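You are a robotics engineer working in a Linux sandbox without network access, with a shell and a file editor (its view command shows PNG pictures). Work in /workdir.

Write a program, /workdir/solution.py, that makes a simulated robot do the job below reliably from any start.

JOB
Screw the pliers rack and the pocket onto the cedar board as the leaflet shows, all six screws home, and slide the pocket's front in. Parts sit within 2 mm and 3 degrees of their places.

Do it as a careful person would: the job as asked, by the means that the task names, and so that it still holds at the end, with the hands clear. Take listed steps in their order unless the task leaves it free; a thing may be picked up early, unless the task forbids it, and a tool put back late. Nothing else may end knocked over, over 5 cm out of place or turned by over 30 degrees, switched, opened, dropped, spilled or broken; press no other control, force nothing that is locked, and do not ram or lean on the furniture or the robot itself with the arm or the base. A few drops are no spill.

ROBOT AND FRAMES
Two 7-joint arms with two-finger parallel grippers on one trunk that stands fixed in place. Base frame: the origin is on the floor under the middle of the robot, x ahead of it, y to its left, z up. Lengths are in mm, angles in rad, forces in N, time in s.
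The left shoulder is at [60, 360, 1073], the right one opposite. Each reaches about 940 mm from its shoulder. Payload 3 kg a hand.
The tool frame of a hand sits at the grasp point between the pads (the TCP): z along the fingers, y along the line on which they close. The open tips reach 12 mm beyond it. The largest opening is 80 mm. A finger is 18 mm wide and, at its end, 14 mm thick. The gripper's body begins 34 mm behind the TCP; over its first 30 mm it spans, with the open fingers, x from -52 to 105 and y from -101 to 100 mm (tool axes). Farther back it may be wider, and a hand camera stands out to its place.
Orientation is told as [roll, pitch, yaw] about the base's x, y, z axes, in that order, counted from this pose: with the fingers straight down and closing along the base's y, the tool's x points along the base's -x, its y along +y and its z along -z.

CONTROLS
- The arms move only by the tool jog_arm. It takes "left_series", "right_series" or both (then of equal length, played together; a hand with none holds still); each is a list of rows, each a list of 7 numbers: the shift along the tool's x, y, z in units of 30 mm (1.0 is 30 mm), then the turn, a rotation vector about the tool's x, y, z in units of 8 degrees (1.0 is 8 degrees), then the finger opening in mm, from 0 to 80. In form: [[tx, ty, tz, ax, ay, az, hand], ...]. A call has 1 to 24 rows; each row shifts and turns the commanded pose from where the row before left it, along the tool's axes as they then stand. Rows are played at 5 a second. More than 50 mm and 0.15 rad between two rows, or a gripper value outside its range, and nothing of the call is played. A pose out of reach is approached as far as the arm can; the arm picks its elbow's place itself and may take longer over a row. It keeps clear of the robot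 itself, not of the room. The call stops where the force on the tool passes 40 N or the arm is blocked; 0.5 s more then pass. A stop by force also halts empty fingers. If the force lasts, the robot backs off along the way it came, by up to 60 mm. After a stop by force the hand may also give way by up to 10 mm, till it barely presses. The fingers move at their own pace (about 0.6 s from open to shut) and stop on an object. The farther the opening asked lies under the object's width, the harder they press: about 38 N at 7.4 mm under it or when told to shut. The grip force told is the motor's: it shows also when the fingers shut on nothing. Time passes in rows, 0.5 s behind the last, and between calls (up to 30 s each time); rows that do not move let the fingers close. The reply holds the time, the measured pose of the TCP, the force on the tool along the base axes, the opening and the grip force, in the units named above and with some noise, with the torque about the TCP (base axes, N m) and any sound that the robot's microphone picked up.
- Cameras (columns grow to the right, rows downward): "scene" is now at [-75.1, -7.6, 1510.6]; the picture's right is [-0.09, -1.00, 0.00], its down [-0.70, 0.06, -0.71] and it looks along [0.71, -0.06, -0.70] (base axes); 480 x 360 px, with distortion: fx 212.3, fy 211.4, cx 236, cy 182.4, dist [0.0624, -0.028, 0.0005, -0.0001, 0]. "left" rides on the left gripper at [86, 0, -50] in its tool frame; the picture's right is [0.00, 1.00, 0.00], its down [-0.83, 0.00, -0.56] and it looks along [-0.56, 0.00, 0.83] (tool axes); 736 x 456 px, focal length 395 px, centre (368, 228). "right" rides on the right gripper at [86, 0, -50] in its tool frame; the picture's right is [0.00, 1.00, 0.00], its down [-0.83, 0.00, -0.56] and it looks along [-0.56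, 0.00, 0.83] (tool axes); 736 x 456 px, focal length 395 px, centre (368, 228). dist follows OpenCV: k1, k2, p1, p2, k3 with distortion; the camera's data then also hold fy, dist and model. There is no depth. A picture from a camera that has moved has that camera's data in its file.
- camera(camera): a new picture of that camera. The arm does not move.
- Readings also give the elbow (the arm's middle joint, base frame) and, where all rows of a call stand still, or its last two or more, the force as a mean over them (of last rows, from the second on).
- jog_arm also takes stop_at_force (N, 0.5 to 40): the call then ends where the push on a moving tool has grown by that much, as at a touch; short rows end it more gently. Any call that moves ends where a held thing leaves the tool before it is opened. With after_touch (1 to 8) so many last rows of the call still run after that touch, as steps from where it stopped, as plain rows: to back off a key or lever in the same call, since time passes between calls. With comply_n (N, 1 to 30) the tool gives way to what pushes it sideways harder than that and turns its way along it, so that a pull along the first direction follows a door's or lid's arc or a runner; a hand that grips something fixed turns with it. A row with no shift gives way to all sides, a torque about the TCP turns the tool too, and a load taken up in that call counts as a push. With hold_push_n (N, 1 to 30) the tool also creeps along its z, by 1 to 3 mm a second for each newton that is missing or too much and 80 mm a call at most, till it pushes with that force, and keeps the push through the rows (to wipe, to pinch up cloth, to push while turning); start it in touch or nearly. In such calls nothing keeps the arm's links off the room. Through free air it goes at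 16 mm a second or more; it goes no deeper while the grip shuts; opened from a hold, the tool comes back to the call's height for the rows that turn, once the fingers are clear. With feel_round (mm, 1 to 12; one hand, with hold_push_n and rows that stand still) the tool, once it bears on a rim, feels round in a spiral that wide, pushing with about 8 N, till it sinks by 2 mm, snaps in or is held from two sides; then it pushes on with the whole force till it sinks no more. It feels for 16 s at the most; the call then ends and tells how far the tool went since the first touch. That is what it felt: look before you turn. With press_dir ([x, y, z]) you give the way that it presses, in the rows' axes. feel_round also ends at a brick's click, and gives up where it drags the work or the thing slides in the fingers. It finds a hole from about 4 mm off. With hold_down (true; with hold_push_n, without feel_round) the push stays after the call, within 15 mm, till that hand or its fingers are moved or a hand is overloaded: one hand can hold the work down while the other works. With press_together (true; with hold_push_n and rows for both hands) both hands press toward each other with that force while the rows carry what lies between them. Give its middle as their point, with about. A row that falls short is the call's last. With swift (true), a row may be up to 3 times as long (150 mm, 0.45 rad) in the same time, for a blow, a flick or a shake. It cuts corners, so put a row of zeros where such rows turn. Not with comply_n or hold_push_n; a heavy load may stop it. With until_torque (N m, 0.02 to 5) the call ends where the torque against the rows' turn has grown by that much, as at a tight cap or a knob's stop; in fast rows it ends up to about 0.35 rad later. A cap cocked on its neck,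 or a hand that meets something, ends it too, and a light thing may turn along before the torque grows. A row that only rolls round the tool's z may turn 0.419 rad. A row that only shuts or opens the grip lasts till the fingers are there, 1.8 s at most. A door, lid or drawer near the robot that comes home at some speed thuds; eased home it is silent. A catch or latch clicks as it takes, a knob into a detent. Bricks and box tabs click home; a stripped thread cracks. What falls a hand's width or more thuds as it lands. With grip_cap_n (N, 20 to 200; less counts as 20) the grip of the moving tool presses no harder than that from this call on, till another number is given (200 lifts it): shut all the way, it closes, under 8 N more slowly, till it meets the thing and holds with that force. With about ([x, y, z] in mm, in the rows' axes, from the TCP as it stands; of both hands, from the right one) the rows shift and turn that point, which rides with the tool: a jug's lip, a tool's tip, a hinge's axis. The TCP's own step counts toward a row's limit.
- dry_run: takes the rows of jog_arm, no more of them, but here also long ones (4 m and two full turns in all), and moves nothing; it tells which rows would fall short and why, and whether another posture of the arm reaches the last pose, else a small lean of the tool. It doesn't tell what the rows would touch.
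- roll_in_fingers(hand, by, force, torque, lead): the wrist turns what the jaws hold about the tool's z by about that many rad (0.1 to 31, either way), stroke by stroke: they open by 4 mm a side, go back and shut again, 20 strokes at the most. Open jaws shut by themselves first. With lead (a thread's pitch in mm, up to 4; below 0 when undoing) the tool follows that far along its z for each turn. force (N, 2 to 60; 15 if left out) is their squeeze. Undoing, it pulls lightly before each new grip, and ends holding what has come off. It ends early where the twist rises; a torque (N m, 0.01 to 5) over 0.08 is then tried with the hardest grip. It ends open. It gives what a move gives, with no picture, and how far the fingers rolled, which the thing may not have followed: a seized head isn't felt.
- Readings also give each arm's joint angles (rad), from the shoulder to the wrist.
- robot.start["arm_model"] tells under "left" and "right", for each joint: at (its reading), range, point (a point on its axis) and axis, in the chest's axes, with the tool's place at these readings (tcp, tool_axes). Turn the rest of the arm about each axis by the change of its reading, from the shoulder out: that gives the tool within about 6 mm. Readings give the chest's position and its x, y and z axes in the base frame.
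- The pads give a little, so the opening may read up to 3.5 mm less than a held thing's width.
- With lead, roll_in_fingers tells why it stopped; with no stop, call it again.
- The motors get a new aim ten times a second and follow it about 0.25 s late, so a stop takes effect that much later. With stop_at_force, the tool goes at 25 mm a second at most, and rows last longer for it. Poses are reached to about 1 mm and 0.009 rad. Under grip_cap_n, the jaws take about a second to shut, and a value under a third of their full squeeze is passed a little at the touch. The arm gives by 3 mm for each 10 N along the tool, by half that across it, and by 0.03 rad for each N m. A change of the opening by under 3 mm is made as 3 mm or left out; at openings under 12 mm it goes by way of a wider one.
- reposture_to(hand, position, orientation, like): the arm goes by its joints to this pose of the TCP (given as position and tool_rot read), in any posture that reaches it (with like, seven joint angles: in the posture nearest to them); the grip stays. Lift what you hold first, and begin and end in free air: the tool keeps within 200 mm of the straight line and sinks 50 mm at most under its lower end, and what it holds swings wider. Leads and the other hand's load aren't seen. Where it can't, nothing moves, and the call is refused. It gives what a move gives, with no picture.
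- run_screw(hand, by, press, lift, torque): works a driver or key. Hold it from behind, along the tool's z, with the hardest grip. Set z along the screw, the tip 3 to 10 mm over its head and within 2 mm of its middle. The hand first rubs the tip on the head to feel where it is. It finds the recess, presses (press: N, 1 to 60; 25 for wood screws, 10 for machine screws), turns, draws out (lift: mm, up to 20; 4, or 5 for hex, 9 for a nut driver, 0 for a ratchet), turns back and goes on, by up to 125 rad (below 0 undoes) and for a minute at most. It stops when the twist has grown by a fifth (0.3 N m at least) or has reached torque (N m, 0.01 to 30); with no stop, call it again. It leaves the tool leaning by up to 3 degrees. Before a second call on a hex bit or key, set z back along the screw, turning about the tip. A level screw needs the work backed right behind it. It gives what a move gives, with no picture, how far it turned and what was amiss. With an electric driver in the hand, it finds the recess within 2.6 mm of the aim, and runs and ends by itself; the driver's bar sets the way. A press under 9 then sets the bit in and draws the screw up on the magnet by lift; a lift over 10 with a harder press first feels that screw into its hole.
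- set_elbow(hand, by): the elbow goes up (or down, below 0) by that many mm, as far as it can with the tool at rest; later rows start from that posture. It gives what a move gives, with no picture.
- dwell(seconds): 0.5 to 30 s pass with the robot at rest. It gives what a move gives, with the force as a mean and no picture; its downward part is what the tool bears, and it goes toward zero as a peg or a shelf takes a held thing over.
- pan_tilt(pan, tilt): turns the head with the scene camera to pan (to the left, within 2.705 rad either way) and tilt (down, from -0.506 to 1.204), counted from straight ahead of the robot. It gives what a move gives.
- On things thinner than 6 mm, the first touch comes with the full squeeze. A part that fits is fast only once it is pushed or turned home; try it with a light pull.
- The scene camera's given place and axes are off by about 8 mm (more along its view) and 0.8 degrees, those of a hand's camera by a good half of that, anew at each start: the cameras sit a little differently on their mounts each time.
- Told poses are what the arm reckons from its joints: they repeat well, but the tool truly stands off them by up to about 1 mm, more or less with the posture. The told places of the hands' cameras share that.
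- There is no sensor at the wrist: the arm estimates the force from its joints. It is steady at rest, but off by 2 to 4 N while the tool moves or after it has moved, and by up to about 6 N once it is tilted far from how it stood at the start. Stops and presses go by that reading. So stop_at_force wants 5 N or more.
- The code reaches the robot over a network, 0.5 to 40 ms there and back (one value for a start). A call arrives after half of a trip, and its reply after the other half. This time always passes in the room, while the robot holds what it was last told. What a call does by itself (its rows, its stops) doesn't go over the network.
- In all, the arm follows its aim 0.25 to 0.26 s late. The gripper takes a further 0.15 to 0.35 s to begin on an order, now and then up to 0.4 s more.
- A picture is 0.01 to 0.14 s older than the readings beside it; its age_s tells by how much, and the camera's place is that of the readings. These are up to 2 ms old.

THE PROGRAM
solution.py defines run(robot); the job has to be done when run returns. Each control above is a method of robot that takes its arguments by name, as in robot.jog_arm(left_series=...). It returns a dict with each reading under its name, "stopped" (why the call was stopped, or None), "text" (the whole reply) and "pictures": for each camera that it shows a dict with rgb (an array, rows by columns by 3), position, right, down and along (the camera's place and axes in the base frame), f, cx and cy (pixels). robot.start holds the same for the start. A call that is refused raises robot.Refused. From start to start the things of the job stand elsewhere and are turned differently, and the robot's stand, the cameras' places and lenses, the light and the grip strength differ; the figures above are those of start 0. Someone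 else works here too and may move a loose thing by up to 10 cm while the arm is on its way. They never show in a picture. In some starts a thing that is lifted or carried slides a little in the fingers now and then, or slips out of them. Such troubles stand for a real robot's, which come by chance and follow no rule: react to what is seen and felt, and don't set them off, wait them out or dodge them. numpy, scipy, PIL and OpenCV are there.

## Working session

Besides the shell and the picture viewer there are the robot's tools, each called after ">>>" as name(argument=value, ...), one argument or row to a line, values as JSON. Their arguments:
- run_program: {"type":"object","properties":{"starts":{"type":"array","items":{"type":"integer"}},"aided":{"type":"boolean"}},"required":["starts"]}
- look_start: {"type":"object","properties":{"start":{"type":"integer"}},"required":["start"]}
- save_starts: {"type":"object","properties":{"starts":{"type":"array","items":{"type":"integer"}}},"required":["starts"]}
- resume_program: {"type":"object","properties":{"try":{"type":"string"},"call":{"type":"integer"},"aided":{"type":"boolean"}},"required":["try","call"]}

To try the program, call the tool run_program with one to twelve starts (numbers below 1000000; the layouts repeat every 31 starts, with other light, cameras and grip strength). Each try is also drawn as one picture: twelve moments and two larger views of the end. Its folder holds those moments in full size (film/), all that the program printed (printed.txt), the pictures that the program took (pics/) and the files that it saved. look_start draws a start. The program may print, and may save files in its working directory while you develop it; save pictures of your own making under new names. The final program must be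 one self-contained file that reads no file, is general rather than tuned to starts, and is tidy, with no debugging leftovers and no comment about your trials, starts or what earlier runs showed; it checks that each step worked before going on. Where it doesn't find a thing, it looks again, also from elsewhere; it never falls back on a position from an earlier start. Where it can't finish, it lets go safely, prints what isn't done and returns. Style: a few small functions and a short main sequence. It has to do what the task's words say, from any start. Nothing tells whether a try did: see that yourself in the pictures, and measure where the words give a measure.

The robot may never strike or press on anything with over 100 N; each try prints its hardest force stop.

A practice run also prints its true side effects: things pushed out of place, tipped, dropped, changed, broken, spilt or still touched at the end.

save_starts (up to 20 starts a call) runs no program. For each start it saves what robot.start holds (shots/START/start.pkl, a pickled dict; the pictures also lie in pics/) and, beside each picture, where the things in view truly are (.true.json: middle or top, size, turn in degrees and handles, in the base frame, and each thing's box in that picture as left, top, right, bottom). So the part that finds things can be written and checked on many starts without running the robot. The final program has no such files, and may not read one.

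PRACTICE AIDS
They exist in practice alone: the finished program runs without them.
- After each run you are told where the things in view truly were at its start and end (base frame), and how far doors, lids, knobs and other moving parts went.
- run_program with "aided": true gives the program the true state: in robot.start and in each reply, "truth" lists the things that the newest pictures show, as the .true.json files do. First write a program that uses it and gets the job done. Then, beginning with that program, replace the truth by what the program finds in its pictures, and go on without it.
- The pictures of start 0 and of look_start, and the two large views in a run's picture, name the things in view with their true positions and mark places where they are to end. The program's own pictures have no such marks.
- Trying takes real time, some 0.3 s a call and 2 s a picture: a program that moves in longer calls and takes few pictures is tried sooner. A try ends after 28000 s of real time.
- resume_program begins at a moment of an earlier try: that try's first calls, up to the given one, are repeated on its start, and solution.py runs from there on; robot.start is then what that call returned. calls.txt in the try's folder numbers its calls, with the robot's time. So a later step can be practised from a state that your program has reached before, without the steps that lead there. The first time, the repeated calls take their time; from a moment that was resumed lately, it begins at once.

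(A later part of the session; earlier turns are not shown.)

```bash
cd /workdir; cat dev/p2.py dev/p3.py
```

```text
# ---------------------------------------------------------------- arms

class Arm:
    """An arm with its gripper and hand camera."""

    def __init__(self, robot, side):
        self.robot, self.side, self.sign = robot, side, 1 if side == 'left' else -1
        self.shoulder = np.array([60.0, 360.0 * self.sign, 1073.0])
        self.rest = hand_at((560, 450 * self.sign, 1080))
        self.grip, self.mount, self.calibrated = 80.0, nominal_mount(), False
        self.note(robot.start)
        self.easy_joints = list(self.joints)
        self.table_colour = table_colour(robot.start['pictures'][side])

    def note(self, reply):
        roll, pitch, yaw = reply[f'{self.side}_tool_rot']
        self.pose = frame(*reply[f'{self.side}_position'], yaw, pitch, roll) @ DOWN
        self.opening, self.squeeze = reply[f'{self.side}_opening'], reply[f'{self.side}_finger_force']
        self.push, self.joints = reply[f'{self.side}_wrist_force'][2], reply[f'{self.side}_joint angles']
        return reply

    @property
    def height(self):
        return self.pose[2, 3]

    def holds(self, thing):
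        return self.squeeze > 10 and abs(self.opening - thing.width + 0.5) < 3.5

    def bearing(self, point):
        return np.arctan2(*(point[:2] - self.shoulder[:2])[::-1])

    def facing(self, thing, turn=QUARTER):
        """Of the two yaws at that turn to a thing's length, the one nearer to the arm's direction."""
        ahead = self.bearing(thing.middle)
        return ahead + wrap(2 * (yaw_of(thing.pose) + turn - ahead)) / 2

    def twist(self, pose):
        """The hand's yaw against the arm's direction, as the wrist has to wind it."""
        middle = -0.79 * self.sign
        return middle + wrap(yaw_of(pose) - self.bearing(pose[:3, 3]) - middle)

    def slack(self, pose):
        """How far (mm) the pose lies within the arm's reach."""
        flange = apply(inv(pose), self.shoulder) + (0, 0, 207)
        wound = abs(self.twist(pose) + 0.79 * self.sign)
        return min(716 - np.hypot(norm(flange[:2]) - 88, flange[2]), 200 * (2.7 - wound))

    def way(self, start, goal, count):
        """Poses from start to goal, the wrist turning the way round that it can."""
        ends = [[*pose[:3, 3], self.twist(pose) + self.bearing(pose[:3, 3]),
                 *Rotation.from_matrix((pose @ DOWN)[:3, :3]).as_euler('xyz')[1::-1]] for pose in (start, goal)]
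        return [frame(*numbers) @ DOWN for numbers in np.linspace(*ends, count + 1)[1:]]

    def steps(self, start, goal, pace):
        angle = sum(apart(a, b)[1] for a, b in itertools.pairwise([start, *self.way(start, goal, 4)]))
        return 1 + int(max(apart(start, goal)[0] / pace, angle / min(0.13, pace / 100)))

    def rows(self, poses):
        changes = [inv(a) @ b for a, b in itertools.pairwise([self.pose, *poses])]
        return [[*(change[:3, 3] / 30).tolist(), *(Rotation.from_matrix(change[:3, :3]).as_rotvec(True) / 8).tolist(),
                 float(self.grip)] for change in changes]

    def jog(self, rows, **options):
        """Plays rows; gives why they were stopped, if they were."""
        for first in range(0, len(rows), 24):
            reply = self.note(self.robot.jog_arm(**{f'{self.side}_series': rows[first:first + 24]}, **options))
            if reply['stopped']:
                return reply['stopped']
        return None

    def probe(self, *goals, pace=40.0, **options):
        """Goes through these poses, pace mm a row, and comes to rest; gives why it was stopped, if it was."""
        poses = [self.pose]
        for goal in goals:
            poses += self.way(poses[-1], goal, self.steps(poses[-1], goal, pace))
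        return self.jog(self.rows(poses[1:] + poses[-1:]), **options)

    def move(self, *goals, **options):
        stopped = self.probe(*goals, **options)
        require(not stopped, str(stopped).split(';')[0])

    def travel(self, goal, height, pace=40.0):
        """Goes to a pose at no less than that height on the way."""
        over = [raised(pose, max(0, height - pose[2, 3])) for pose in (self.pose, goal)]
        self.move(*over, goal, pace=pace)
        if apart(self.pose, goal)[0] > 3:
            self.move(goal)
        require(apart(self.pose, goal)[0] < 6, f'the {self.side} hand does not get to its place')

    def settle(self, goal, points, within):
        """Comes to a pose until these points (tool frame) lie that near their places, seen from above."""
        aim = goal
        for _ in range(8):
            self.move(raised(aim, 4), aim, pace=12 if aim is goal else 4)
            require(self.push < 8, f'the {self.side} hand bears on something')
            misses = apply(goal, points) - apply(self.pose, points)
            log('   settle', misses.mean(0).round(2), np.ptp(misses[:, :2], axis=0).max().round(2))
            if norm(misses[:, :2], axis=1).max() < within:
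                return
            askew = np.ptp(misses[:, :2], axis=0).max() > 1.5 * within
            aim = self.way(goal, self.pose, 3)[0] if askew else frame(*0.7 * misses.mean(0)) @ self.pose
            within += 0.03
        require(np.abs(misses).max() < 2.5, f'the {self.side} hand does not settle at its place')

    @property
    def wound_up(self):
        return abs(self.joints[0]) > 1.6 or abs(self.joints[2]) > 0.9

    def retire(self):
        """Takes the hand aside and, if the elbow has wandered, gives the arm an easy posture again where it can."""
        if apart(self.pose, self.rest)[0] > 10:
            self.travel(self.rest, self.height if self.height > TABLE + 260 else TABLE + 130)
        if self.wound_up:
            with contextlib.suppress(self.robot.Refused):
                self.note(self.robot.reposture_to(hand=self.side, position=self.rest[:3, 3].tolist(),
                                                  orientation=[0, 0, 0], like=self.easy_joints))

        self.grip = opening
        self.jog(self.rows([self.pose] * (3 + int(abs(opening - self.opening) / 25))))

    def press(self, force, rows=3, shift=(0, 0, 0), **options):
        """Pushes straight down with that force, the hand shifting that much at the start."""
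        poses = [frame(*np.multiply(shift, min(1, row / 2))) @ self.pose for row in range(1, rows + 1)]
        return self.jog(self.rows(poses), hold_push_n=force, press_dir=(-self.pose[2, :3]).tolist(), **options)

    def look(self, things):
        picture = self.robot.camera(camera=self.side)['pictures'][self.side]
        self.pose = self.pose.copy()
        self.pose[:3, :3] = told_turn(picture)
        return View(picture, self, things)

    def sight(self, target, distance, yaw, tilt=0.0):
        """A pose in reach from which the camera looks at target."""
        for more, lean in itertools.product((0, 50, 100, 200), np.arange(tilt, tilt + 0.5, 0.05)):
            pose = hand_at((0, 0, 0), yaw, lean)
            pose[:3, 3] = target - apply(pose @ self.mount, [0, 0, distance + more])
            if self.slack(pose) > 8 and pose[2, 3] > TABLE + 75:
                return pose
        raise Setback(f'the {self.side} camera cannot be brought to look there')


# ---------------------------------------------------------------- finding the things

PARTS = [BAR, FRONT, SPACER, SPACER, BLOCK, BLOCK]
OUTLOOKS = [(500, 220, 1100, 0), (540, 340, 1060, 0.25), (560, 140, 1080, 0), (560, 380, 1060, 0), (420, 260, 1140, 0.15)]


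class Bench:
    """The robot's two arms and what is known of the table and the things on it."""

    def __init__(self, robot):
        self.robot, self.table, self.outlooks = robot, Table(), itertools.cycle(OUTLOOKS)
        self.arms = self.left, self.right = Arm(robot, 'left'), Arm(robot, 'right')
        self.things = [Thing(shape) for shape in (BOARD, HOLDER, STAND, *PARTS)]
        self.board, self.holder, self.stand = self.things[:3]
        self.aim_errors, self.driver_astray = [np.zeros(3)], False

    def all(self, kind):
        return [thing for thing in self.things if thing.kind is kind]

    def loose(self):
        return [thing for thing in self.things if thing.kind in PARTS and thing.carrier is None]

    def held(self, arm):
        return next((thing for thing in self.things if thing.carrier is arm), None)

    def use(self, arm):
        """Gets the other arm out of this one's way."""
        (self.left if arm is self.right else self.right).retire()
        if arm.wound_up:
            arm.retire()
        return arm

    def drop(self, thing):
        """Notes that a thing has slipped out of the fingers."""
        thing.lose()
        if thing.kind is DRIVER:
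            self.things.remove(thing)
            self.driver_astray = True

    def lost(self):
        return [thing for thing in self.things if thing.local is NOWHERE]

    def part_at(self, *places):
        """The part that is mounted at one of these places of the board, if there is one."""
        return next((part for part in self.things for place in places
                     if part.carrier is self.board and apart(part.local, place)[0] < 14), None)


def move_both(bench, ways, pace=40.0, **options):
    """Takes both hands through their poses in step."""
    poses = [[arm.pose] for arm in bench.arms]
    for goals in zip(*ways):
        count = max(arm.steps(way[-1], goal, pace) for arm, way, goal in zip(bench.arms, poses, goals))
        for arm, way, goal in zip(bench.arms, poses, goals):
            way += arm.way(way[-1], goal, count)
    series = {f'{arm.side}_series': arm.rows(way[1:] + way[-1:]) for arm, way in zip(bench.arms, poses)}
    for first in range(0, len(poses[0]), 24):
        reply = bench.robot.jog_arm(**{name: rows[first:first + 24] for name, rows in series.items()}, **options)
        for arm in bench.arms:
            arm.note(reply)
        require(not reply['stopped'], str(reply['stopped']).split(';')[0])


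def find_lost(bench, views):
    """Gives the lost things the places where these views show them."""
    for kind in dict.fromkeys(thing.kind for thing in bench.lost()):
        lost = [thing for thing in bench.lost() if thing.kind is kind]
        found = [seen for view in views for shape in lost[0].forms for seen in sightings(view, shape, bench.table)]
        for _, seen in sorted(found, key=lambda sighting: -sighting[0]):
            in_reach = kind not in PARTS or norm(seen.middle - bench.left.shoulder) < 1040
            if lost and in_reach and all(seen.gap(other) > -6 for other in bench.things if other.carrier is None):
                lost[-1].shape = seen.shape
                lost.pop().put(seen.pose)
                log('found', kind.name, desc(seen.pose)[:4], round(_, 2), '' if seen.shape is kind else 'SIDEWAYS')


def look_at(bench, point, distance, yaw):
    """A view of that point by the left camera."""
    arm = bench.use(bench.left)
    arm.travel(arm.sight(point, distance, yaw), CARRY + 40)
    return arm.look(bench.things)


def search_near(bench, part):
    """Looks for a dropped part by its edges alone, since it may lie on wood of its own colour."""
    x, y, _ = part.last_seen
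    target = np.array([x, y, TABLE + 20])
    views = [look_at(bench, target, 250, bench.left.bearing(target) + turn) for turn in (-0.5, 0.5)]
    levels = {TABLE} | {round(thing.top) for thing in bench.things if thing.distance(target) < 70 and thing.top < TABLE + 55}
    yaws = np.arange(0, 2 * np.pi if part.kind is FRONT else np.pi, 0.32)
    places, found = grid(frame(x, y), 48, 16).reshape(-1, 3), []
    for guess in map(Thing, part.forms):
        fits = [fit(views[0], guess, 11, start=frame(*place + level * UP, yaw))
                for place, level, yaw in itertools.product(places, levels, yaws)]
        for pose, _ in sorted(fits, key=lambda found: -found[1] * share_shown(views[0], guess, found[0]))[:25]:
            for view in views * 2:
                pose = fit(view, guess, 2, fine=ANYHOW, start=pose)[0]
            merit = sum(fit(view, guess, 0, start=pose)[1] * share_shown(view, guess, pose) for view in views)
            log('near', desc(pose), round(_, 2), round(merit, 2))
            if merit > 1.15 and all(twin.distance(pose[:3, 3]) > 0 for twin in bench.all(part.kind)):
                found.append((merit, guess.shape, pose))
    if found:
        _, part.shape, pose = max(found, key=lambda sighting: sighting[0])
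        part.put(pose)


def survey(bench):
    """Checks the places of the known things and finds the others, from one outlook after another."""
    unchecked = [thing for thing in bench.things if thing.carrier is None and thing not in bench.lost()]
    for x, y, z, tilt in itertools.islice(bench.outlooks, len(OUTLOOKS)):
        move_both(bench, [[hand_at((x, y * arm.sign, z), 0, tilt)] for arm in bench.arms])
        views = [arm.look(bench.things) for arm in bench.arms]
        for view in views:
            bench.table.extend(view)
        for thing in list(unchecked):
            facing = [view for view in views if share_shown(view, thing, thing.pose) > 0.65]
            if facing:
                unchecked.remove(thing)
                if not any(confirm(view, thing, 10) for view in sorted(facing, key=lambda v: apart(v.tool, thing.pose))):
                    thing.lose()
        find_lost(bench, views)
        if not bench.lost():
            return
    for part in bench.lost():
        if part.kind in PARTS and part.last_seen is not None:
            search_near(bench, part)
    require(not bench.lost(), 'not found: ' + ', '.join(thing.shape.name for thing in bench.lost()))


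def pilots_seen(view, board):
    """The board's pilot holes that the view shows, with their pixels, allowing for a camera that sits far off its place."""
    starts = [frame(*shift * view.camera[:3, 2]) @ board.pose for shift in range(-24, 25, 8)]
    pose, match = best_of(fit(view, board, 14, fine=ANYHOW, start=start) for start in starts)
    dots = [(view, hole, pilot_pixel(view, board, pose, hole)) for hole in PILOTS if match > 0.5]
    return [dot for dot in dots if dot[2] is not None]


def calibrate(bench, arm):
    """Works out how the hand's camera sits on its mount, from several looks at the pilot holes."""
    board, arm.mount = bench.board, nominal_mount()
    start = raised(board.pose, TABLE - board.pose[2, 3])
    target = apply(start, [-55 if bench.use(arm) is bench.left else 50, 10, 16])
    ahead, dots = (arm.bearing(target) + yaw_of(start) + QUARTER) / 2, []
    for turn, distance, tilt in [(0, 340, -0.3), (0.8, 270, 0), (0, 270, 0.25), (-0.8, 270, 0), (0, 210, -0.2)]:
        arm.travel(arm.sight(target, distance, ahead + turn, tilt), 0)
        dots += pilots_seen(arm.look(bench.things), board)
    require(len(dots) >= 10, 'the pilot holes of the board are not seen')

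    def misses(numbers):
        arm.mount = nominal_mount() @ frame(*numbers[:3], *numbers[3:6] / 200)
        board.put(start @ frame(*numbers[6:9], numbers[9] / 200))
        seen = [(view.on_plane(pixel, board.pose[2, 3] + hole[2]) - apply(board.pose, hole))[:2]
                for view, hole, pixel in dots]
        return np.concatenate([np.arcsinh(4 * np.ravel(seen)) / 4, 0.02 * numbers[:6], 0.2 * numbers[8:9]])

    result = least_squares(misses, np.zeros(10))
    log('calib', arm.side, len(dots), result.x.round(2).tolist(), np.percentile(np.abs(result.fun[:-7]), [50, 90, 100]).round(2))
    require(np.percentile(np.abs(misses(result.x)), 70) < 0.4, f'the looks of the {arm.side} camera do not agree')
    board.put(raised(board.pose, TABLE - board.pose[2, 3]))
    arm.calibrated = True


def sights_of(arm, part):
    """Poses from which the camera sees a spacer's top or both sides of a block; none if they are out of reach."""
    try:
        return [arm.sight(part.middle, 190, arm.facing(part, 0) + turn, tilt)
                for turn, tilt in ([(-0.7, 0.15), (0.7, 0.15)] if part.kind is BLOCK else [(0, -0.2)])]
    except Setback:
        return []


def inspect(bench, part):
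    """Looks at a spacer or block to tell which way round it lies; False if its countersink is not on top."""
    arm, holes, grooves = bench.use(bench.left), [], []
    for sight in sights_of(arm, part):
        arm.travel(sight, TABLE + 90)
        view = arm.look(bench.things)
        expect(view, part, 12)
        ways_round = [part.pose, part.pose @ frame(yaw=np.pi)]
        holes.append([hole_radius(view, pose @ frame(20 * (part.kind is SPACER), 0, 20)) for pose in ways_round])
        grooves.append([groove_shade(view, part, pose) for pose in ways_round])
    log('marks', part.shape.name, np.round(holes, 1).tolist(), np.round(grooves, 2).tolist())
    if len(part.forms) > 1 and (part.shape is not part.kind or np.max(holes) < 3.2):
        return False
    marks = np.max(grooves if part.kind is BLOCK else holes, axis=0)
    part.put(ways_round[marks.argmax()])
    part.known = marks.max() > 1.3 * marks.min() + 0.06
    return True
```

```bash
cd /workdir; sed -n 1,300p dev/p5.py
```

```text
# ---------------------------------------------------------------- the driver and the screws

SCREW, BIT_DEPTH, POINT = 32.0, 3.0, 2.7
GIVE = np.array([0.19, 0.0, 0.3])  # how the tip gives way under a push: mm per N, in the driver's frame
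NUDGES = [np.array([radius * np.cos(2.4 * k), radius * np.sin(2.4 * k), 0])
          for k, radius in enumerate([0, 0, *np.linspace(1.0, 2.6, 12)])]


def with_tip(bench, point, yaw=None):
    """The right hand's pose that has the driver upright with its tip at that point."""
    arm = bench.right
    return frame(*point, arm.bearing(point) if yaw is None else yaw) @ inv(bench.held(arm).local)


def tip_height(bench):
    return bench.held(bench.right).pose[2, 3]


def carry_tip(bench, point, yaw=None):
    bench.right.travel(with_tip(bench, point, yaw), TIP_CARRY + DRIVER_GRIP)


def lift_tip(bench, height=TIP_CARRY):
    arm, driver = bench.right, bench.held(bench.right)
    if driver.load:
        arm.move(driver.pose @ frame(*GIVE * driver.load) @ inv(driver.local), pace=3)
        driver.load = 0
    arm.move(raised(arm.pose, height - tip_height(bench)), pace=12)


def driver_seen(view, driver):
    """The pose that the view suggests for the held driver, which can slide and pivot between the pads."""
    pose = fit(view, driver, 4, ('y', 'roll'), start=driver.pose @ inv(driver.bias))[0]
    pose, match = fit(view, driver, 7, ('z', 'pitch'), ('y', 'z', 'pitch', 'roll'), pose)
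    require(match > 0.6 and view.arm.holds(driver), 'the driver is not seen in the fingers')
    return pose


def check_driver(bench, view):
    driver = bench.held(bench.right)
    pose = driver_seen(view, driver) @ driver.bias
    log('driver', desc(inv(driver.pose) @ pose), 'tip in tool', (inv(view.tool) @ pose)[:3, 3].round(2).tolist())
    driver.put(pose, bench.right)


def look_past_driver(bench, target, side, height=TIP_CARRY):
    """A view that has target beside the held driver, to its right (side 1) or left (-1)."""
    arm, pose = bench.right, with_tip(bench, (*target[:2], height))
    camera = pose @ arm.mount
    ray = camera[:3, :3] @ (-0.42 * side, -0.33, 1)
    seen = camera[:3, 3] + ray * (target[2] - camera[2, 3]) / ray[2]
    arm.travel(frame(*(target - seen)) @ pose, TIP_CARRY + DRIVER_GRIP)
    view = arm.look(bench.things)
    check_driver(bench, view)
    return view


def aim_tip(bench, point, yaw=None):
    """Brings the tip to a point just over its work."""
    pose, tip = with_tip(bench, point, yaw), bench.held(bench.right).local[:3, 3]
    bench.right.travel(raised(pose, 6), TIP_CARRY + DRIVER_GRIP)
    bench.right.settle(pose, [tip], 0.4)


def driver_home(holder):
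    """The driver's pose in the left hole of the tool block."""
    return holder.pose @ frame(yaw=0 if holder.pose[1, 0] < 0 else np.pi) @ frame(-42, 0, 6, QUARTER)


def porch(holder):
    """A point for the tip in front of the driver's hole, from where the way in is free."""
    return apply(driver_home(holder), (-120, 0, TIP_CARRY - TABLE - 6))


def see_holder(bench):
    arm, holder = bench.use(bench.right), bench.holder
    arm.grip = 80.0
    arm.travel(arm.sight(holder.middle + 35 * UP, 390, yaw_of(driver_home(holder))), TABLE + 280)
    expect(arm.look(bench.things), holder, 12)


def take_driver(bench):
    arm, holder = bench.right, bench.holder
    see_holder(bench)
    driver = Thing(DRIVER, driver_home(holder))
    for tilt in np.arange(DRIVER_TILT, 0.66, 0.03):
        grip = hand_at((0, 0, DRIVER_GRIP), 0, tilt)
        if arm.slack(raised(driver.pose @ grip, 80)) > 2:
            break
    arm.travel(raised(driver.pose @ grip, 55), TABLE + 270)
    pose, match = fit(arm.look(bench.things), driver, 6, ('x', 'y'))
    log('driver in holder', tilt, desc(inv(driver.pose) @ pose), match)
    require(match > 0.5, 'the driver is not seen in the tool block')
    arm.settle(raised(pose @ grip, 8), [(0, 0, 0)], 0.6)
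    arm.move(pose @ grip, pace=3)
    arm.set_grip(0)
    require(abs(arm.opening - 42) < 3, 'the fingers have not closed on the driver')
    view = arm.look(bench.things)
    driver.take(arm, 42, pose, UP)
    seen = driver_seen(view, driver)
    driver.take(arm, 42, seen, (view.camera - seen)[:3, 3])
    log('bias', desc(driver.bias), desc(inv(pose) @ seen @ driver.bias))
    bench.things.append(driver)
    lift_tip(bench, TABLE + 84)
    arm.move(with_tip(bench, porch(holder), yaw_of(pose)))


def stow_driver(bench):
    """Stands the held driver in its hole, feeling for it, and takes the hand away."""
    arm, driver, home = bench.right, bench.held(bench.right), driver_home(bench.holder)
    carry_tip(bench, porch(bench.holder), yaw_of(home))
    for nudge in NUDGES[1:]:
        over = with_tip(bench, home[:3, 3] + 2 * nudge + 68 * UP, yaw_of(home))
        arm.move(raised(over, 10))
        arm.settle(over, [driver.local[:3, 3]], 0.4)
        if not arm.probe(raised(over, -14), pace=2, stop_at_force=10):
            break
    require(tip_height(bench) < home[2, 3] + 58, 'the driver does not find its hole')
    arm.move(raised(arm.pose, home[2, 3] + 7 - tip_height(bench)), pace=5, stop_at_force=15)
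    arm.press(6)
    log('returned', tip_height(bench) - home[2, 3])
    require(tip_height(bench) < home[2, 3] + 6, 'the driver has not gone into its hole')
    arm.set_grip(80)
    bench.things.remove(driver)
    arm.move(arm.pose @ frame(z=-60), pace=15)
    arm.travel(arm.rest, TABLE + 270)


def return_driver(bench):
    bench.use(bench.right)
    view = look_past_driver(bench, apply(driver_home(bench.holder), (0, 0, 64)), 1, TIP_CARRY + 20)
    expect(view, bench.holder, 8)
    stow_driver(bench)


def screw_heads(bench):
    """Looks at the stand; gives the heads of the screws in it, the nearest first."""
    view = look_past_driver(bench, bench.stand.middle, 1)
    expect(view, bench.stand, 10)
    places = [bench.stand.pose @ frame(x, y, 37) for x in (-30, 0, 30) for y in (-15, 15)]
    log('heads', [[round(float(view.likeness(grid(place, 2.4, 0.8), t).mean()), 2) for t in (STEEL, TAN)] for place in places])
    heads = [place[:3, 3] for place in places
             if (view.likeness(grid(place, 2.4, 0.8), STEEL) - 0.3 * view.likeness(grid(place, 2.4, 0.8), TAN)).mean() > 0.1]
    return sorted(heads, key=lambda head: head[0] - head[1])


def set_bit(bench, head):
    """Presses the bit on a head till it turns and drops in, allowing for the arm's giving way forward."""
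    arm, driver = bench.right, bench.held(bench.right)
    aim_tip(bench, head + 3 * UP)
    log('   aimed', np.round(apply(inv(driver.pose), head), 1))
    as_held, level = inv(driver.local), raised(driver.pose, head[2] - tip_height(bench))
    arm.move(level @ as_held, level @ frame(-2.3, 0, -4.5) @ as_held, pace=1.3)
    log('   pressed', np.round(apply(inv(driver.pose), head), 1))
    if tip_height(bench) > head[2] - 1.6:
        arm.move(*[driver.pose @ frame(1.5 * np.cos(a), 1.5 * np.sin(a), -0.1 * a) @ as_held for a in range(8)])
        log('   circled', np.round(apply(inv(driver.pose), head), 1))


def take_screw(bench):
    """Draws a screw from the stand on the magnetic bit, unless one is out already that has not yet bitten."""
    left = 6 - sum(len(part.started) for part in bench.things)
    for nudge in NUDGES:
        heads = screw_heads(bench)
        if len(heads) < left:
            return
        set_bit(bench, heads[0] + 1.6 * nudge)
        lift_tip(bench)
    raise Setback('no screw comes with the bit')


def feel_down(bench, *points):
    """Takes the tip slowly through these points, without turning the driver, till it bears on something."""
    arm, tip = bench.right, bench.held(bench.right).pose[:3, 3]
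    arm.probe(*[frame(*point - tip) @ arm.pose for point in points], pace=1.5, stop_at_force=7)
    log('   rests', np.round(bench.held(arm).pose[:3, 3] - bench.mouth, 1))
    return tip_height(bench)


def thread_screw(bench, mouth):
    """Lowers the screw on the bit into the part's hole, feeling for it."""
    for nudge in NUDGES[1:]:
        aim_tip(bench, mouth + nudge + (SCREW - BIT_DEPTH + 2) * UP)
        if any(feel_down(bench, mouth + nudge + 18 * UP) < mouth[2] + 22 for _ in range(2)):
            return
    raise Setback('the screw does not go into its hole')


def drive_to(bench, level, force):
    """Presses the driver, which makes it run, and keeps it upright till its tip is at that level or sinks no more."""
    arm, driver = bench.right, bench.held(bench.right)
    start = driver.pose
    for count in range(12):
        before, astray = tip_height(bench), apply(inv(start), driver.pose[:3, 3])
        shift = start[:3, :2] @ (GIVE * (driver.load - force) - 0.6 * astray)[:2]
        driver.load = force
        require(not arm.press(force, 6, shift), 'the driver has been stopped')
        log('   driving', force, np.round(bench.held(bench.right).pose[:3, 3] - bench.mouth, 1), 0)
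        require(before - tip_height(bench) < 2.5 + force / 4, 'the bit has slipped off the screw')
        if tip_height(bench) < level or count and before - tip_height(bench) < 0.25:
            break
    return tip_height(bench) < level


def start_screw(bench, rest):
    """Pecks with the screw till the tip rests as low as it does over the pilot hole, and the screw bites there.

    Gives where the tip has rested."""
    for count, nudge in enumerate(NUDGES):
        feel_down(bench, rest + nudge + 5 * UP, rest + nudge - 9 * UP)
        tip = bench.held(bench.right).pose[:3, 3]
        if tip[2] < rest[2] + 1.5 + 0.1 * count and drive_to(bench, rest[2] - 2.2, 15):
            return tip
        lift_tip(bench, rest[2] + 5)
    raise Setback('the screw has not found its pilot hole')


def hole_offset(bench, view, part, place, hole):
    """How far from its place the view shows the hole of a part that is not yet screwed tight."""
    if part.screwed:
        return np.zeros(3)
    part.put(part.pose)
    expect(view, part, 5)
    offset = apply(part.pose, (hole, 0, 0)) - apply(bench.board.pose @ place, (hole, 0, 0))
    log('place', desc(inv(bench.board.pose @ place) @ part.pose))
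    require(part.started or norm(offset) < 3, f'the {part.shape.name} has left its place')
    part.put(part.pose, bench.board)
    return offset


def look_at_board(bench, point):
    """Corrects the board's pose by a view past the held driver; gives the view and where it shows that point of the board."""
    view = look_past_driver(bench, apply(bench.board.pose, point), -1)
    expect(view, bench.board)
    return view, view.on_plane(view.project(apply(bench.board.pose, point)), TABLE + point[2])


def drive_screw(bench, place, hole, tight):
    """Screws the part at that place on the board through its hole at that x: home, or only till the screw has bitten."""
    part = bench.part_at(place)
    top, fresh = apply(place, (hole, 0, part.shape.size[2])), hole not in part.started
    if not bench.held(bench.use(bench.right)):
        take_driver(bench)
    if fresh:
        take_screw(bench)
    view, mouth = look_at_board(bench, top)
    bench.mouth = mouth
    error, standing = np.median(bench.aim_errors, axis=0), SCREW - part.shape.size[2] - POINT
    home = mouth + error - BIT_DEPTH * UP
    thread_screw(bench, mouth + error + hole_offset(bench, view, part, place, hole))
    rested = start_screw(bench, home + standing * UP)
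    if fresh:
        require(rested[2] > home[2] + standing - 3, 'there is no screw on the bit')
        bench.aim_errors.append(error + rested - home - standing * UP)
        part.started.append(hole)
        log('aim error', bench.aim_errors[-1].round(1))
    if tight:
        drive_to(bench, home[2] + 4, 19)
        drive_to(bench, home[2] - 5, 29)
        log('screwed', np.round([tip_height(bench) - home[2]], 2))
        require(-4.5 < tip_height(bench) - home[2] < 1.8, 'the screw is not home')
        part.screwed.append(hole)
    lift_tip(bench)
    confirm(look_at_board(bench, top)[0], part, 3 if tight else 10)
    log('moved', (apply(bench.board.pose, top) - mouth).round(1), 'local', desc(part.local))


# ---------------------------------------------------------------- a driver that has slipped out of the fingers

AXIS = frame(-166.5, 0, 21, pitch=QUARTER)  # the driver's own frame in that of a fallen one with the red end up
SIDE_GRIPS = [hand_at((4, 0, 33), yaw, tilt) for tilt in (-0.2, -0.45) for yaw in (0, np.pi)]
ROSE = np.array([[np.cos(a), np.sin(a)] for a in np.linspace(0, 2 * np.pi, 24, endpoint=False)]).T


def orange_pixels(view):
    red, green, blue = np.moveaxis(np.log((view.image + 6) / view.arm.table_colour), -1, 0)
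    return np.argwhere(largest_patch((red - blue > 1.2) & (green - blue > 0.3), 3))[:, ::-1]


def spot_driver(bench):
    """Roughly where the fallen driver lies."""
    arm = bench.use(bench.right)
    arm.grip = 80.0
    for x, y, z, tilt in OUTLOOKS:
        arm.travel(hand_at((x, -y, z), 0, tilt), TABLE + 280)
        view = arm.look(bench.things)
        if len(orange_pixels(view)) > 700:
            return view.on_plane(orange_pixels(view).mean(0), TABLE + 30)
    raise Setback('the driver is not found')


def body_pose(views, point):
    """The level pose of the driver's square body at which it covers the orange patches of the views."""
    patches_seen = [orange_pixels(view) for view in views]
    require(min(map(len, patches_seen)) > 1500, 'the driver is not where it should be')
    extents = np.ravel([(pixels @ ROSE).max(0) for pixels in patches_seen])

    def misses(numbers):
```

```bash
cd /workdir; sed -n 301,600p dev/p5.py; cat dev/main.py; cat dev/m6.py
```

```text
        body = apply(frame(*numbers), corners(box(102, 36, 18, bottom=-18)))
        return np.ravel([(view.project(body) @ ROSE).max(0) for view in views]) - extents

    results = [least_squares(misses, [*point, yaw], loss='soft_l1', x_scale='jac') for yaw in range(3)]
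    best = min(results, key=lambda result: result.cost)
    log('body', desc(frame(*best.x)), np.percentile(np.abs(best.fun), [50, 90]).round(1))
    require(np.median(np.abs(best.fun)) < 8, 'the driver is not seen well')
    return frame(*best.x)


def log_colour(views, points):
    return np.mean([np.log(view.sample(view.project(points)) + 10) for view in views], axis=(0, 1, 2))


def red_over_green(views, body):
    """How well the views show the way bar's red end above the nose of a body at that pose, and its green end below."""
    end = np.array([[(x, y, z) for x in (-68, -65) for y in (-2, 2) for z in (17, 20)]])
    return (log_colour(views, apply(body, end)) - log_colour(views, apply(body, end * (1, 1, -1)))) @ (1, -2, 1)


def see_driver(bench, point):
    """Looks at the fallen driver. Gives it, and how many eighths of a turn toward its +y bring the red end up."""
    arm, views, options = bench.right, [], []
    for turn in (-0.6, 0.6):
        arm.travel(arm.sight(point, 310, arm.bearing(point) + turn), TABLE + 230)
        views.append(arm.look(bench.things))
    for body in body_pose(views, point) @ [frame(), frame(yaw=np.pi)]:
        nose = log_colour(views, apply(body, [[(x, y, 10) for x in (-70, -66, -62) for y in (-8, 8)]])).mean()
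        ends = [red_over_green(views, body @ frame(roll=QUARTER * eighths / 2)) for eighths in range(8)]
        log('ends', np.round(ends, 2), round(nose, 2))
        options.append((max(ends) - nose, Thing(FALLEN_DRIVER, body @ frame(z=-21)), np.argmax(ends)))
    return max(options, key=lambda option: option[0])[1:]


def room_for(bench, fallen):
    """How much room there is to roll the fallen driver and to take it up."""
    arm, others = bench.right, [thing for thing in bench.things if thing.carrier is None]
    return min(bench.table.margin(fallen.points).min(), norm(fallen.middle - bench.holder.middle) - 140,
               arm.slack(fallen.pose @ SIDE_GRIPS[0]), *map(fallen.gap, others))


def lift_driver(bench, fallen):
    """Takes the fallen driver by the middle of its body, if it can with the tip on the camera's side."""
    arm = bench.right
    hand = max((fallen.pose @ grip for grip in SIDE_GRIPS), key=lambda hand: min(arm.slack(hand), 3))
    arm.grip = 42 + 2 * np.clip(finger_room(bench, fallen, hand, 42) - 18, 5, 19)
    arm.travel(raised(hand, 50), TABLE + 230)
    arm.probe(hand, pace=5, stop_at_force=15)
    arm.set_grip(0)
    require(38 < arm.opening < 60, 'the fingers have not closed on the driver')
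    driver = Thing(DRIVER, fallen.pose @ AXIS)
    driver.take(arm, 42, driver.pose, UP)
    bench.things.append(driver)
    arm.move(raised(arm.pose, 70), pace=10)


def lay_driver(bench):
    """Lays the driver, which is held from the side, on the roomiest spot; gives where its body lies."""
    arm, driver = bench.right, bench.held(bench.right)
    grip = AXIS @ inv(driver.local)
    spots = [frame(x, y, TABLE, QUARTER * k / 2) for x in range(560, 780, 20) for y in range(-640, -200, 20)
             for k in range(8)]
    spot = max((spot for spot in spots if arm.slack(spot @ grip) > 10),
               key=lambda spot: min(room_for(bench, Thing(FALLEN_DRIVER, spot)), 110) - 0.02 * apart(spot, arm.pose)[0])
    log('lay', desc(spot), room_for(bench, Thing(FALLEN_DRIVER, spot)))
    arm.travel(raised(spot @ grip, 20), TABLE + 230, 25)
    arm.probe(spot @ grip, pace=3, stop_at_force=8)
    arm.set_grip(70)
    bench.things.remove(driver)
    lift_off(arm)
    return apply(spot, 21 * UP)


def recover_driver(bench):
    """Lays the fallen driver in the open, rolls its red end up, presses the green end in and stands it in its hole."""
    arm = bench.right
    point = lay_driver(bench) if bench.held(arm) else spot_driver(bench)
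    see_holder(bench)
    for _ in range(12):
        fallen, eighths = see_driver(bench, point)
        log('fallen', desc(fallen.pose), eighths, round(room_for(bench, fallen)))
        if room_for(bench, fallen) < (45 if eighths in (2, 4, 6) else 20):
            lift_driver(bench, fallen)
            point = lay_driver(bench)
        elif eighths:
            tip_over(arm, fallen, 1 if eighths < 5 else -1, -4 if eighths % 2 else 11)
            point = fallen.middle
        else:
            touch_down(arm, fingertips_on(arm, fallen, -36, 0), 30)
            lift_off(arm)
            lift_driver(bench, see_driver(bench, point)[0])
            arm.travel(with_tip(bench, (*point[:2], TABLE + 160)), TABLE + 300, 15)
            stow_driver(bench)
            bench.driver_astray = False
            return
    raise Setback('the driver does not come to lie with its red end up')


# ---------------------------------------------------------------- the pocket's front

ON_BLOCKS, IN_GROOVES, HOME = frame(106, -10, 36, QUARTER), frame(106, 47, 26, QUARTER), frame(106, 5, 26, QUARTER)


def in_grooves(bench, gap=0.0):
    """The front's pose in line with the grooves, as the blocks have come to stand, that far from home."""
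    turn = np.mean([wrap(2 * yaw_of(block.local) - np.pi) / 2 for block in bench.all(BLOCK)])
    return bench.board.pose @ frame(106, 0, 26, QUARTER + turn) @ frame(5 + gap)


def gap_seen(bench, held_as):
    """How far the front is from home. The board slides easily, so this takes a new look at it."""
    arm, board = bench.right, bench.board
    front = Thing(FRONT, arm.pose @ held_as)
    view = arm.look([front if thing.shape is FRONT else thing for thing in bench.things])
    pose, match = fit_board(view, board, 12)
    require(match > 0.45, 'the board is not seen under the front')
    log('board', desc(inv(board.pose) @ pose), round(match, 2))
    board.put(raised(pose, (board.pose - pose)[2, 3]))
    log('advance', desc(inv(in_grooves(bench)) @ front.pose))
    return (inv(in_grooves(bench)) @ front.pose)[0, 3]


def advance(bench, held_as, gap):
    """Moves the front on toward that gap; gives the gap reached."""
    bench.right.probe(in_grooves(bench, gap) @ inv(held_as), pace=3, stop_at_force=12)
    return gap_seen(bench, held_as)


def way_in(bench):
    """The front's poses on its way in: one corner first, then against that groove's wall for the other to follow."""
    poses = []
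    for step, gap in enumerate(np.linspace(62, 46, 22)):
        aside, yaw = np.interp(gap, [53.5, 55.5], [1.2, -2]), np.interp(gap, [46, 51], [0, 0.1])
        poses.append(in_grooves(bench, gap) @ frame(-33, aside, 0.8 * np.sin(step) * (gap > 49), yaw) @ frame(33))
    return poses


def enter_front(bench):
    """The right hand takes the front off the blocks, which tells it their height, and sets it into their grooves."""
    arm, front, (grip, width) = bench.use(bench.right), bench.part_at(ON_BLOCKS), grips(FRONT, 0)[0]
    arm.travel(raised(front.pose @ grip, 45), CARRY)
    expect(arm.look(bench.things), bench.board)
    pick(bench, arm, front, grip, width)
    arm.move(raised(in_grooves(bench, 66) @ inv(front.local), 25))
    for lift in (0, -0.8, 0.8, -1.5, 1.5):
        require(check_hold(bench, arm, arm.look(bench.things)), 'the front is not seen in the fingers')
        hands = [raised(pose @ inv(front.local), lift) for pose in way_in(bench)]
        arm.settle(hands[0], apply(front.local, corners(FRONT.solids[0])[::2]), 0.6)
        try:
            arm.probe(*hands, stop_at_force=12)
            if gap_seen(bench, front.local) < 51 and advance(bench, front.local, 40) < 46:
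                let_go(bench, arm)
                return front.put(bench.board.pose @ IN_GROOVES, bench.board)
        finally:
            if bench.held(arm):
                arm.move(in_grooves(bench, 68) @ inv(front.local), pace=4)
    raise Setback('the front does not go into the grooves')


def push_front(bench):
    """Pushes the front home with one pad, which leaves it free to find its way in the grooves."""
    arm, front = bench.use(bench.right), bench.part_at(IN_GROOVES)
    pushed_as, gap, arm.grip = inv(frame(-35) @ grips(FRONT, 0)[0][0]), 46, 80.0
    arm.travel(raised(in_grooves(bench, 54) @ inv(pushed_as), 30), CARRY)
    arm.move(in_grooves(bench, 54) @ inv(pushed_as), pace=5, stop_at_force=10)
    for _ in range(7):
        goal = max(gap - 16, -2.5)
        gap = advance(bench, pushed_as, goal)
        if goal < -2 and gap < 1.5:
            break
    arm.move(in_grooves(bench, gap + 4) @ inv(pushed_as), pace=3)
    arm.move(raised(arm.pose, 50), pace=15)
    pose, match = fit(arm.look(bench.things), front, 4, fine=ANYHOW, start=in_grooves(bench))
    log('front in', desc(inv(in_grooves(bench)) @ pose), match)
    short, aside, above = np.abs((inv(in_grooves(bench)) @ pose)[:3, 3])
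    require(match > 0.5 and short < 1.5 and max(aside, above) < 3.5, 'the front is not home')
    front.put(bench.board.pose @ HOME, bench.board)


# ---------------------------------------------------------------- the job

LEAFLET = [('left spacer', SPACER, frame(-145, 0, 16, QUARTER), [20]),
           ('right spacer', SPACER, frame(-5, 0, 16, QUARTER), [20]),
           ('bar', BAR, frame(-75, -20, 36), [70, -70]),
           ('left block', BLOCK, frame(66, 0, 16, QUARTER), [0]),
           ('right block', BLOCK, frame(146, 0, 16, -QUARTER), [0])]
MOST_SETBACKS = 14


def open_steps(bench):
    """What is left of the leaflet, in its order: what is to be done, the function and its arguments."""
    steps = []
    for name, shape, place, holes in LEAFLET:
        part = bench.part_at(place)
        if not part:
            steps.append((f'place the {name}', mount, (shape, place)))
        steps += [(f'start a screw of the {name}', drive_screw, (place, hole, False))
                  for hole in holes[1:] if not (part and hole in part.started)]
        steps += [(f'drive a screw of the {name}', drive_screw, (place, hole, True))
                  for hole in holes if not (part and hole in part.screwed)]
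    if bench.all(DRIVER):
        steps.append(('put the driver back', return_driver, ()))
    for name, step, arguments, done_at in [('fetch the front', mount, (FRONT, ON_BLOCKS), (ON_BLOCKS, IN_GROOVES, HOME)),
                                           ('set the front into the grooves', enter_front, (), (IN_GROOVES, HOME)),
                                           ('push the front home', push_front, (), (HOME,))]:
        if not bench.part_at(*done_at):
            steps.append((name, step, arguments))
    return steps


def lift_hands(bench):
    """Brings both hands up off the work, and notes what has slipped out of them."""
    for arm in bench.arms:
        thing = bench.held(arm)
        if thing and not arm.holds(thing):
            bench.drop(thing)
            thing = None
        if thing is None and arm.grip < 80:
            arm.set_grip(min(80.0, arm.opening + 10))
        if thing and thing.shape is DRIVER:
            lift_tip(bench)
        else:
            height = np.clip(arm.height + (0 if thing else 50), TABLE + 130, TABLE + 340)
            arm.probe(raised(arm.pose, height - arm.height), pace=15)
            require(thing is None or arm.holds(thing), 'a part has slipped out of the fingers')


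def beyond_repair(bench):
    """Whether a part that already hangs on a screw has been lost."""
    return any(thing.started for thing in bench.lost())


def get_ready(bench):
    """Takes stock of the table, lays down any held part and brings the board within reach."""
    lift_hands(bench)
    survey(bench)
    if not bench.left.calibrated:
        calibrate(bench, bench.right)
        calibrate(bench, bench.left)
        survey(bench)
    for arm in bench.arms[::-1]:
        if bench.held(arm) and bench.held(arm).shape is not DRIVER:
            put_down(bench, arm)
    if bench.driver_astray:
        recover_driver(bench)
    if board_slack(bench, bench.board.pose) < (0 if bench.part_at(LEAFLET[0][2]) else 10):
        if bench.all(DRIVER):
            return_driver(bench)
        bring_board(bench)


def clear_hands(bench):
    """Lets go of what is still held, and takes both hands away."""
    lift_hands(bench)
    if bench.all(DRIVER):
        lay_driver(bench) if bench.driver_astray else return_driver(bench)
    for arm in bench.arms:
        if bench.held(arm):
            put_down(bench, arm)
    for arm in bench.arms:
        bench.use(arm)


def attempt(bench, name, step, arguments=()):
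    """Does a step; tells whether it has worked."""
    log('=== STEP', name)
    try:
        step(bench, *arguments)
    except (Setback, bench.robot.Refused) as setback:
        print(f'Trying to {name}: {setback}.')
        return False
    return True


def run(robot):
    bench, ready, setbacks = Bench(robot), False, 0
    while open_steps(bench) and setbacks < MOST_SETBACKS and not beyond_repair(bench):
        ready = attempt(bench, *open_steps(bench)[0]) if ready else attempt(bench, 'get ready', get_ready)
        setbacks += not ready
    attempt(bench, 'clear the hands', clear_hands)
    for name, _, _ in open_steps(bench):
        print('Not done:', name)

def run(robot):
    """Development test: stands the bar on its side, then has it set right."""
    import traceback
    bench = load_state(robot, f'/workdir/runs/{RESUME[0]}/state_{RESUME[1]}.pkl')
    arm = bench.use(bench.left); bar = bench.all(BAR)[0]
    for flip in (1, 0, 1):
      try:
        pick(bench, arm, bar, *choose_grip(bench, bar)[:2])
        at = hand_at((548, 430, TABLE + 24), -QUARTER)
        lean = frame(548, 430, TABLE + 24, pitch=-1.15) @ frame(-548, -430, -TABLE - 24) @ at
        arm.travel(raised(at, 90), CARRY); arm.move(raised(lean, 90), pace=15); arm.probe(lean, pace=4, stop_at_force=8)
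        arm.set_grip(46); arm.move(arm.pose @ frame(z=-40), pace=8); arm.move(raised(arm.pose, 100)); arm.move(raised(at, 120)); bar.lose()
        get_ready(bench); print('found', 'flat' if bar.shape is BAR else 'SIDEWAYS', desc(bar.pose)[:4])
        if flip and bar.shape is not BAR:
            goal = frame(680, 330, TABLE, yaw_of(bar.pose) + np.pi); g, w, _ = choose_grip(bench, bar, [goal])
            pick(bench, arm, bar, g, w); arm.travel(raised(goal @ inv(bar.local), 5), CARRY); lower(bench, arm, goal); let_go(bench, arm)
        get_to_know(bench, bar); print('   end', bar.known, desc(bar.pose)[:4])
      except Exception as e:
        print('CRASH', traceback.format_exc()[-300:]); break
```

```bash
cd /workdir; tail -30 runs/080_start213/trace.txt | cut -c1-200; ls runs/080_start213/pics | tail -6; cat dev/lk.py; cat dev/lint.py; cat dev/build.sh
```

```text
  #128 jog_arm {'left': 4} t=211.1 | [564.9, 431.6, 783.1] [-0.002, 0.001, 1.466] F[-1.2, -0.9, -0.4] T[0.06, -0.23, -0.05] o38.2 g0.0 J[-1.0, 0.6, 0.8, 2.3, -0.9, 0.6, 1.9] left joints allow a turn a
   settle [-0.61  0.31 -0.1 ] 0.06
  #129 jog_arm {'left': 4} t=212.4 | [563.8, 432.8, 763.6] [-0.002, 0.001, 1.466] F[-0.4, -1.0, 0.3] T[0.02, -0.2, 0.07] o38.2 g0.0 J[-1.0, 0.7, 0.7, 2.3, -0.9, 0.5, 2.0] left joints allow a turn abou
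  #130 jog_arm {'left': 4, 'stop_at_force': 15} t=213.8 | [564.3, 431.3, 758.0] [0.007, 0.003, 1.475] F[0.3, -0.5, 0.0] T[-0.1, -0.07, 0.06] o38.2 g0.1 J[-0.9, 0.7, 0.6, 2.3, -0.9, 0.5, 1.9] left join
  #131 jog_arm {'left': 4} t=215.7 | [564.2, 431.3, 758.1] [0.007, 0.003, 1.477] F[0.2, -0.5, 0.3] T[-0.11, -0.06, 0.08] o13.5 g41.7 J[-0.9, 0.7, 0.6, 2.3, -0.9, 0.5, 1.9] left joints allow a turn abo
  #132 camera {'camera': 'left'} t=None
grasp [0.0, 0.6, 0.8, 0.83, 0.0, 0.0] [-0.7, 0.8, 0.7, 0.37, 0.15, 0.52] 1.0
  #133 jog_arm {'left': 6} t=217.5 | [564.2, 431.5, 797.7] [0.007, 0.003, 1.475] F[-0.5, -0.2, 0.5] T[-0.17, -0.19, -0.1] o13.5 g41.7 J[-0.9, 0.6, 0.7, 2.3, -0.7, 0.5, 1.9] left joints allow a turn ab
  #134 jog_arm {'left': 24} t=222.8 | [671.2, 338.7, 828.2] [0.007, 0.005, -1.427] F[-2.3, -0.6, -1.5] T[-0.01, -0.2, -0.05] o13.5 g42.1 J[-0.9, 1.0, 1.1, 1.9, -1.1, 1.0, -0.8] left joints allow a tur
  #135 jog_arm {'left': 5} t=224.3 | [680.0, 330.8, 763.3] [0.012, 0.004, -1.679] F[-0.6, -1.2, -0.2] T[0.02, -0.09, -0.05] o13.5 g41.3 J[-0.9, 1.1, 1.0, 1.8, -1.2, 0.9, -1.0] left joints allow a turn
  #136 jog_arm {'left': 4, 'stop_at_force': 20} t=225.7 | [680.9, 330.8, 758.3] [0.005, 0.002, -1.686] F[-1.3, -0.8, 1.2] T[-0.07, -0.18, -0.04] o13.3 g42.1 J[-0.9, 1.1, 1.0, 1.8, -1.2, 0.9, -1.0] lef
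  #137 jog_arm {'left': 3, 'hold_push_n': 7, 'press_dir': [-0.0, -0.0, 1.0]} t=226.8 | [681.1, 330.8, 758.3] [0.004, 0.002, -1.686] F[-3.3, -0.1, 8.0] T[-0.03, -0.08, 0.01] o13.3 g42.4 J[-0.9, 1.1, 1.
  #138 jog_arm {'left': 3} t=228.7 | [681.0, 330.8, 758.3] [0.005, 0.002, -1.686] F[-1.0, -0.5, 1.5] T[-0.07, -0.15, -0.05] o23.4 g0.0 J[-0.9, 1.1, 1.0, 1.8, -1.2, 0.9, -1.0] left joints allow a turn 
  #139 jog_arm {'left': 5} t=230.3 | [680.5, 330.7, 805.8] [0.005, 0.002, -1.686] F[-1.0, 0.5, 0.3] T[-0.12, -0.13, -0.14] o23.4 g0.2 J[-0.9, 1.1, 1.1, 1.8, -1.1, 1.0, -1.0] left joints allow a turn a
  #140 jog_arm {'right': 9} t=232.6 | [560.3, -449.6, 1080.2] [-0.003, -0.003, 0.0] F[0.5, 0.8, -0.2] T[-0.05, -0.03, 0.0] o10.1 g0.0 J[-0.0, -0.1, -0.1, 2.2, -0.0, 1.1, -0.2] right joints allow a tur
  #141 jog_arm {'left': 17} t=236.5 | [559.8, 449.8, 1079.8] [-0.002, 0.002, 0.004] F[-0.7, -1.3, -0.3] T[0.02, -0.08, -0.05] o23.4 g0.0 J[-1.9, 0.5, 1.9, 2.2, -0.5, 1.2, 0.2] left joints allow a turn
  #142 reposture_to {'hand': 'left', 'position': [560.0, 450.0, 1080.0], 'orientation': [0, 0, 0], 'like': [0.31, 0.11, 0.09, 2.05, -0.01, 0.98, 0.41]} t=240.9 | [560.0, 450.3, 1080.6] [-0.002, 0.002,
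  #143 jog_arm {'left': 9} t=243.2 | [626.6, 329.8, 902.8] [0.0, -0.005, -0.106] F[-0.2, -1.3, 0.8] T[0.06, -0.06, -0.02] o23.4 g0.0 J[0.2, 0.3, -0.2, 2.2, 0.1, 0.7, -0.1] left joints allow a turn abo
  #144 camera {'camera': 'left'} t=None
confirm pliers bar [680.3, 331.5, 740.2, 83.58] [1.75 0.   1.   0.85] SIDEWAYS
  #145 jog_arm {'left': 16} t=247.5 | [679.9, 330.9, 803.1] [0.005, 0.0, 1.457] F[-0.8, -0.1, -0.3] T[-0.15, -0.12, 0.14] o38.3 g0.1 J[0.4, 0.7, -0.4, 1.9, 0.4, 0.6, 1.2] left joints allow a turn abou
  #146 camera {'camera': 'left'} t=None
confirm pliers bar [680.9, 330.8, 740.2, 83.64] [0.93 0.   1.   0.53] SIDEWAYS
ends 0.08
PRINT CRASH  part, 8) and ends_match(view, part) > 0.55, part)
    ~~~~~~^^^^^^^^^^^^^^^^^^^^^^^^^^^^^^^^^^^^^^^^^^^^^^^^^^^^^^^^^^^^^^^^
  File "solution.py", line 421, in insist
    raise Setback(f'the {thing.shape.name} is not where it should be')
<run_path>.Setback: the pliers bar is not where it should be

161_left.json
161_left.png
175_left.json
175_left.png
177_left.json
177_left.png
from t_drv import *
import re
def cams(run):
    """all camera calls: (file, side, call no, following log lines, opening)"""
    R=f'/workdir/runs/{run}/'; L=open(R+'trace.txt').read().split('\n')
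    fs=sorted((f for f in glob.glob(R+'pics/*.png') if '/000_' not in f),key=lambda f:int(f.split('/')[-1].split('_')[0])); out=[]; op={'left':80,'right':80}; k=0
    for i,l in enumerate(L):
        m=re.match(r"  #(\d+) camera \{'camera': '(\w+)'",l)
        if m:
            fol=list(itertools.takewhile(lambda x:not x.startswith('  #'),L[i+1:i+30])); out.append((fs[k],m[2],int(m[1]),fol,op[m[2]])); k+=1
        elif l.startswith('  #'):
            sides=re.findall(r"'(left|right)':",l); os_=re.findall(r' o([\d.]+) g',l)
            for s,o in zip(sides,os_): op[s]=float(o)
    return out
_at={}
def tool_at(run,n,side):
    if run not in _at:
        last={}; at={}
        for l in open(f'/workdir/runs/{run}/trace.txt').read().split('\n'):
            m=re.match(r"  #(\d+) (\w+) (\{.*?\})",l)
            if not m: continue
            sides=re.findall(r"'(left|right)'",m[3]); ps=re.findall(r'\| (\[.*?\]) (\[.*?\])',l)
            for s,(p,r) in zip(sides,ps): r=eval(r); last[s]=frame(*eval(p),r[2],r[1],r[0])@DOWN
            at[int(m[1])]=dict(last)
        _at[run]=at
    return _at[run][n][side]
def view_of(b,run,c):
    f,s,n,fol,o=c; a=getattr(b,s); p=loadpic(f); a.pose=tool_at(run,n,s).copy(); a.pose[:3,:3]=told_tool(p)[:3,:3]; a.opening=o; return View(p,a,b.things)
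def state(run,n,after=False):
    R=f'/workdir/runs/{run}/'; sts=sorted(int(re.search(r'state_(\d+)',f)[1]) for f in glob.glob(R+'state_*.pkl'))
    return load_state(None,R+f'state_{min(s for s in sts if s>=n) if after else max(s for s in sts if s<n)}.pkl')
def pose_in(l):
    x=eval(re.search(r'\[.*?\]',l)[0]); return frame(*x[:3],np.radians(x[3]))
if __name__=='__main__':
    run=sys.argv[1].replace('_','_start'); ns=[int(a) for a in sys.argv[2:]]; ims=[]
    for f,s,n,fol,o in cams(run):
        if n in ns: ims.append(loadpic(f)['rgb']); print(n,f[-14:],fol[:2])
    mont(ims,'/workdir/pics/m.png',cols=2)
import ast, sys, builtins
src = open(sys.argv[1] if len(sys.argv) > 1 else '/workdir/solution.py').read(); tree = ast.parse(src)
loads = {n.id for n in ast.walk(tree) if isinstance(n, ast.Name) and isinstance(n.ctx, ast.Load)}
attrs = {n.attr for n in ast.walk(tree) if isinstance(n, ast.Attribute) and isinstance(n.ctx, ast.Load)}
top = set()
for n in tree.body:
    if isinstance(n, (ast.FunctionDef, ast.ClassDef)): top.add(n.name)
    elif isinstance(n, (ast.Import, ast.ImportFrom)): top |= {(a.asname or a.name) for a in n.names}
    else: top |= {m.id for m in ast.walk(n) if isinstance(m, ast.Name) and isinstance(m.ctx, ast.Store)}
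print('unused top', top - loads - {'run'})
print('unused attrs', {n.attr for n in ast.walk(tree) if isinstance(n, ast.Attribute) and isinstance(n.ctx, ast.Store)} - attrs)
for c in tree.body:
    fs = [c] if isinstance(c, ast.FunctionDef) else [f for f in c.body if isinstance(f, ast.FunctionDef)] if isinstance(c, ast.ClassDef) else []
    for f in fs:
        if f is not c and f.name not in attrs and not f.name.startswith('__'): print('unused method', f.name)
        st = {m.id for m in ast.walk(f) if isinstance(m, ast.Name) and isinstance(m.ctx, ast.Store)} | {a.arg for a in ast.walk(f) if isinstance(a, ast.arg)} | {g.name for g in ast.walk(f) if isinstance(g, ast.FunctionDef) and g is not f} | {h.name for h in ast.walk(f) if isinstance(h, ast.ExceptHandler) and h.name}
        ld = {m.id for m in ast.walk(f) if isinstance(m, ast.Name) and isinstance(m.ctx, ast.Load)}
        if st - ld - {'_', 'self'}: print('unused local', f.name, st - ld - {'_'})
        und = ld - st - top - set(dir(builtins))
        if und: print('UNDEFINED', f.name, und)
for i, l in enumerate(src.splitlines(), 1):
    if len(l) > 120: print('long', i, len(l))
#!/bin/bash
# build.sh MAIN : development build with logging
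cd /workdir; cat dev/p1.py dev/p2.py dev/p3.py dev/p4.py dev/p5.py dev/dbg.py $1 > solution.py 2>/dev/null; python3 -m py_compile solution.py
```

```bash
cd /workdir/dev; python3 lk.py 080_213 144 146
```

```text
144 s/161_left.png ['confirm pliers bar [680.3, 331.5, 740.2, 83.58] [1.75 0.   1.   0.85] SIDEWAYS']
146 s/175_left.png ['confirm pliers bar [680.9, 330.8, 740.2, 83.64] [0.93 0.   1.   0.53] SIDEWAYS', 'ends 0.08']
```

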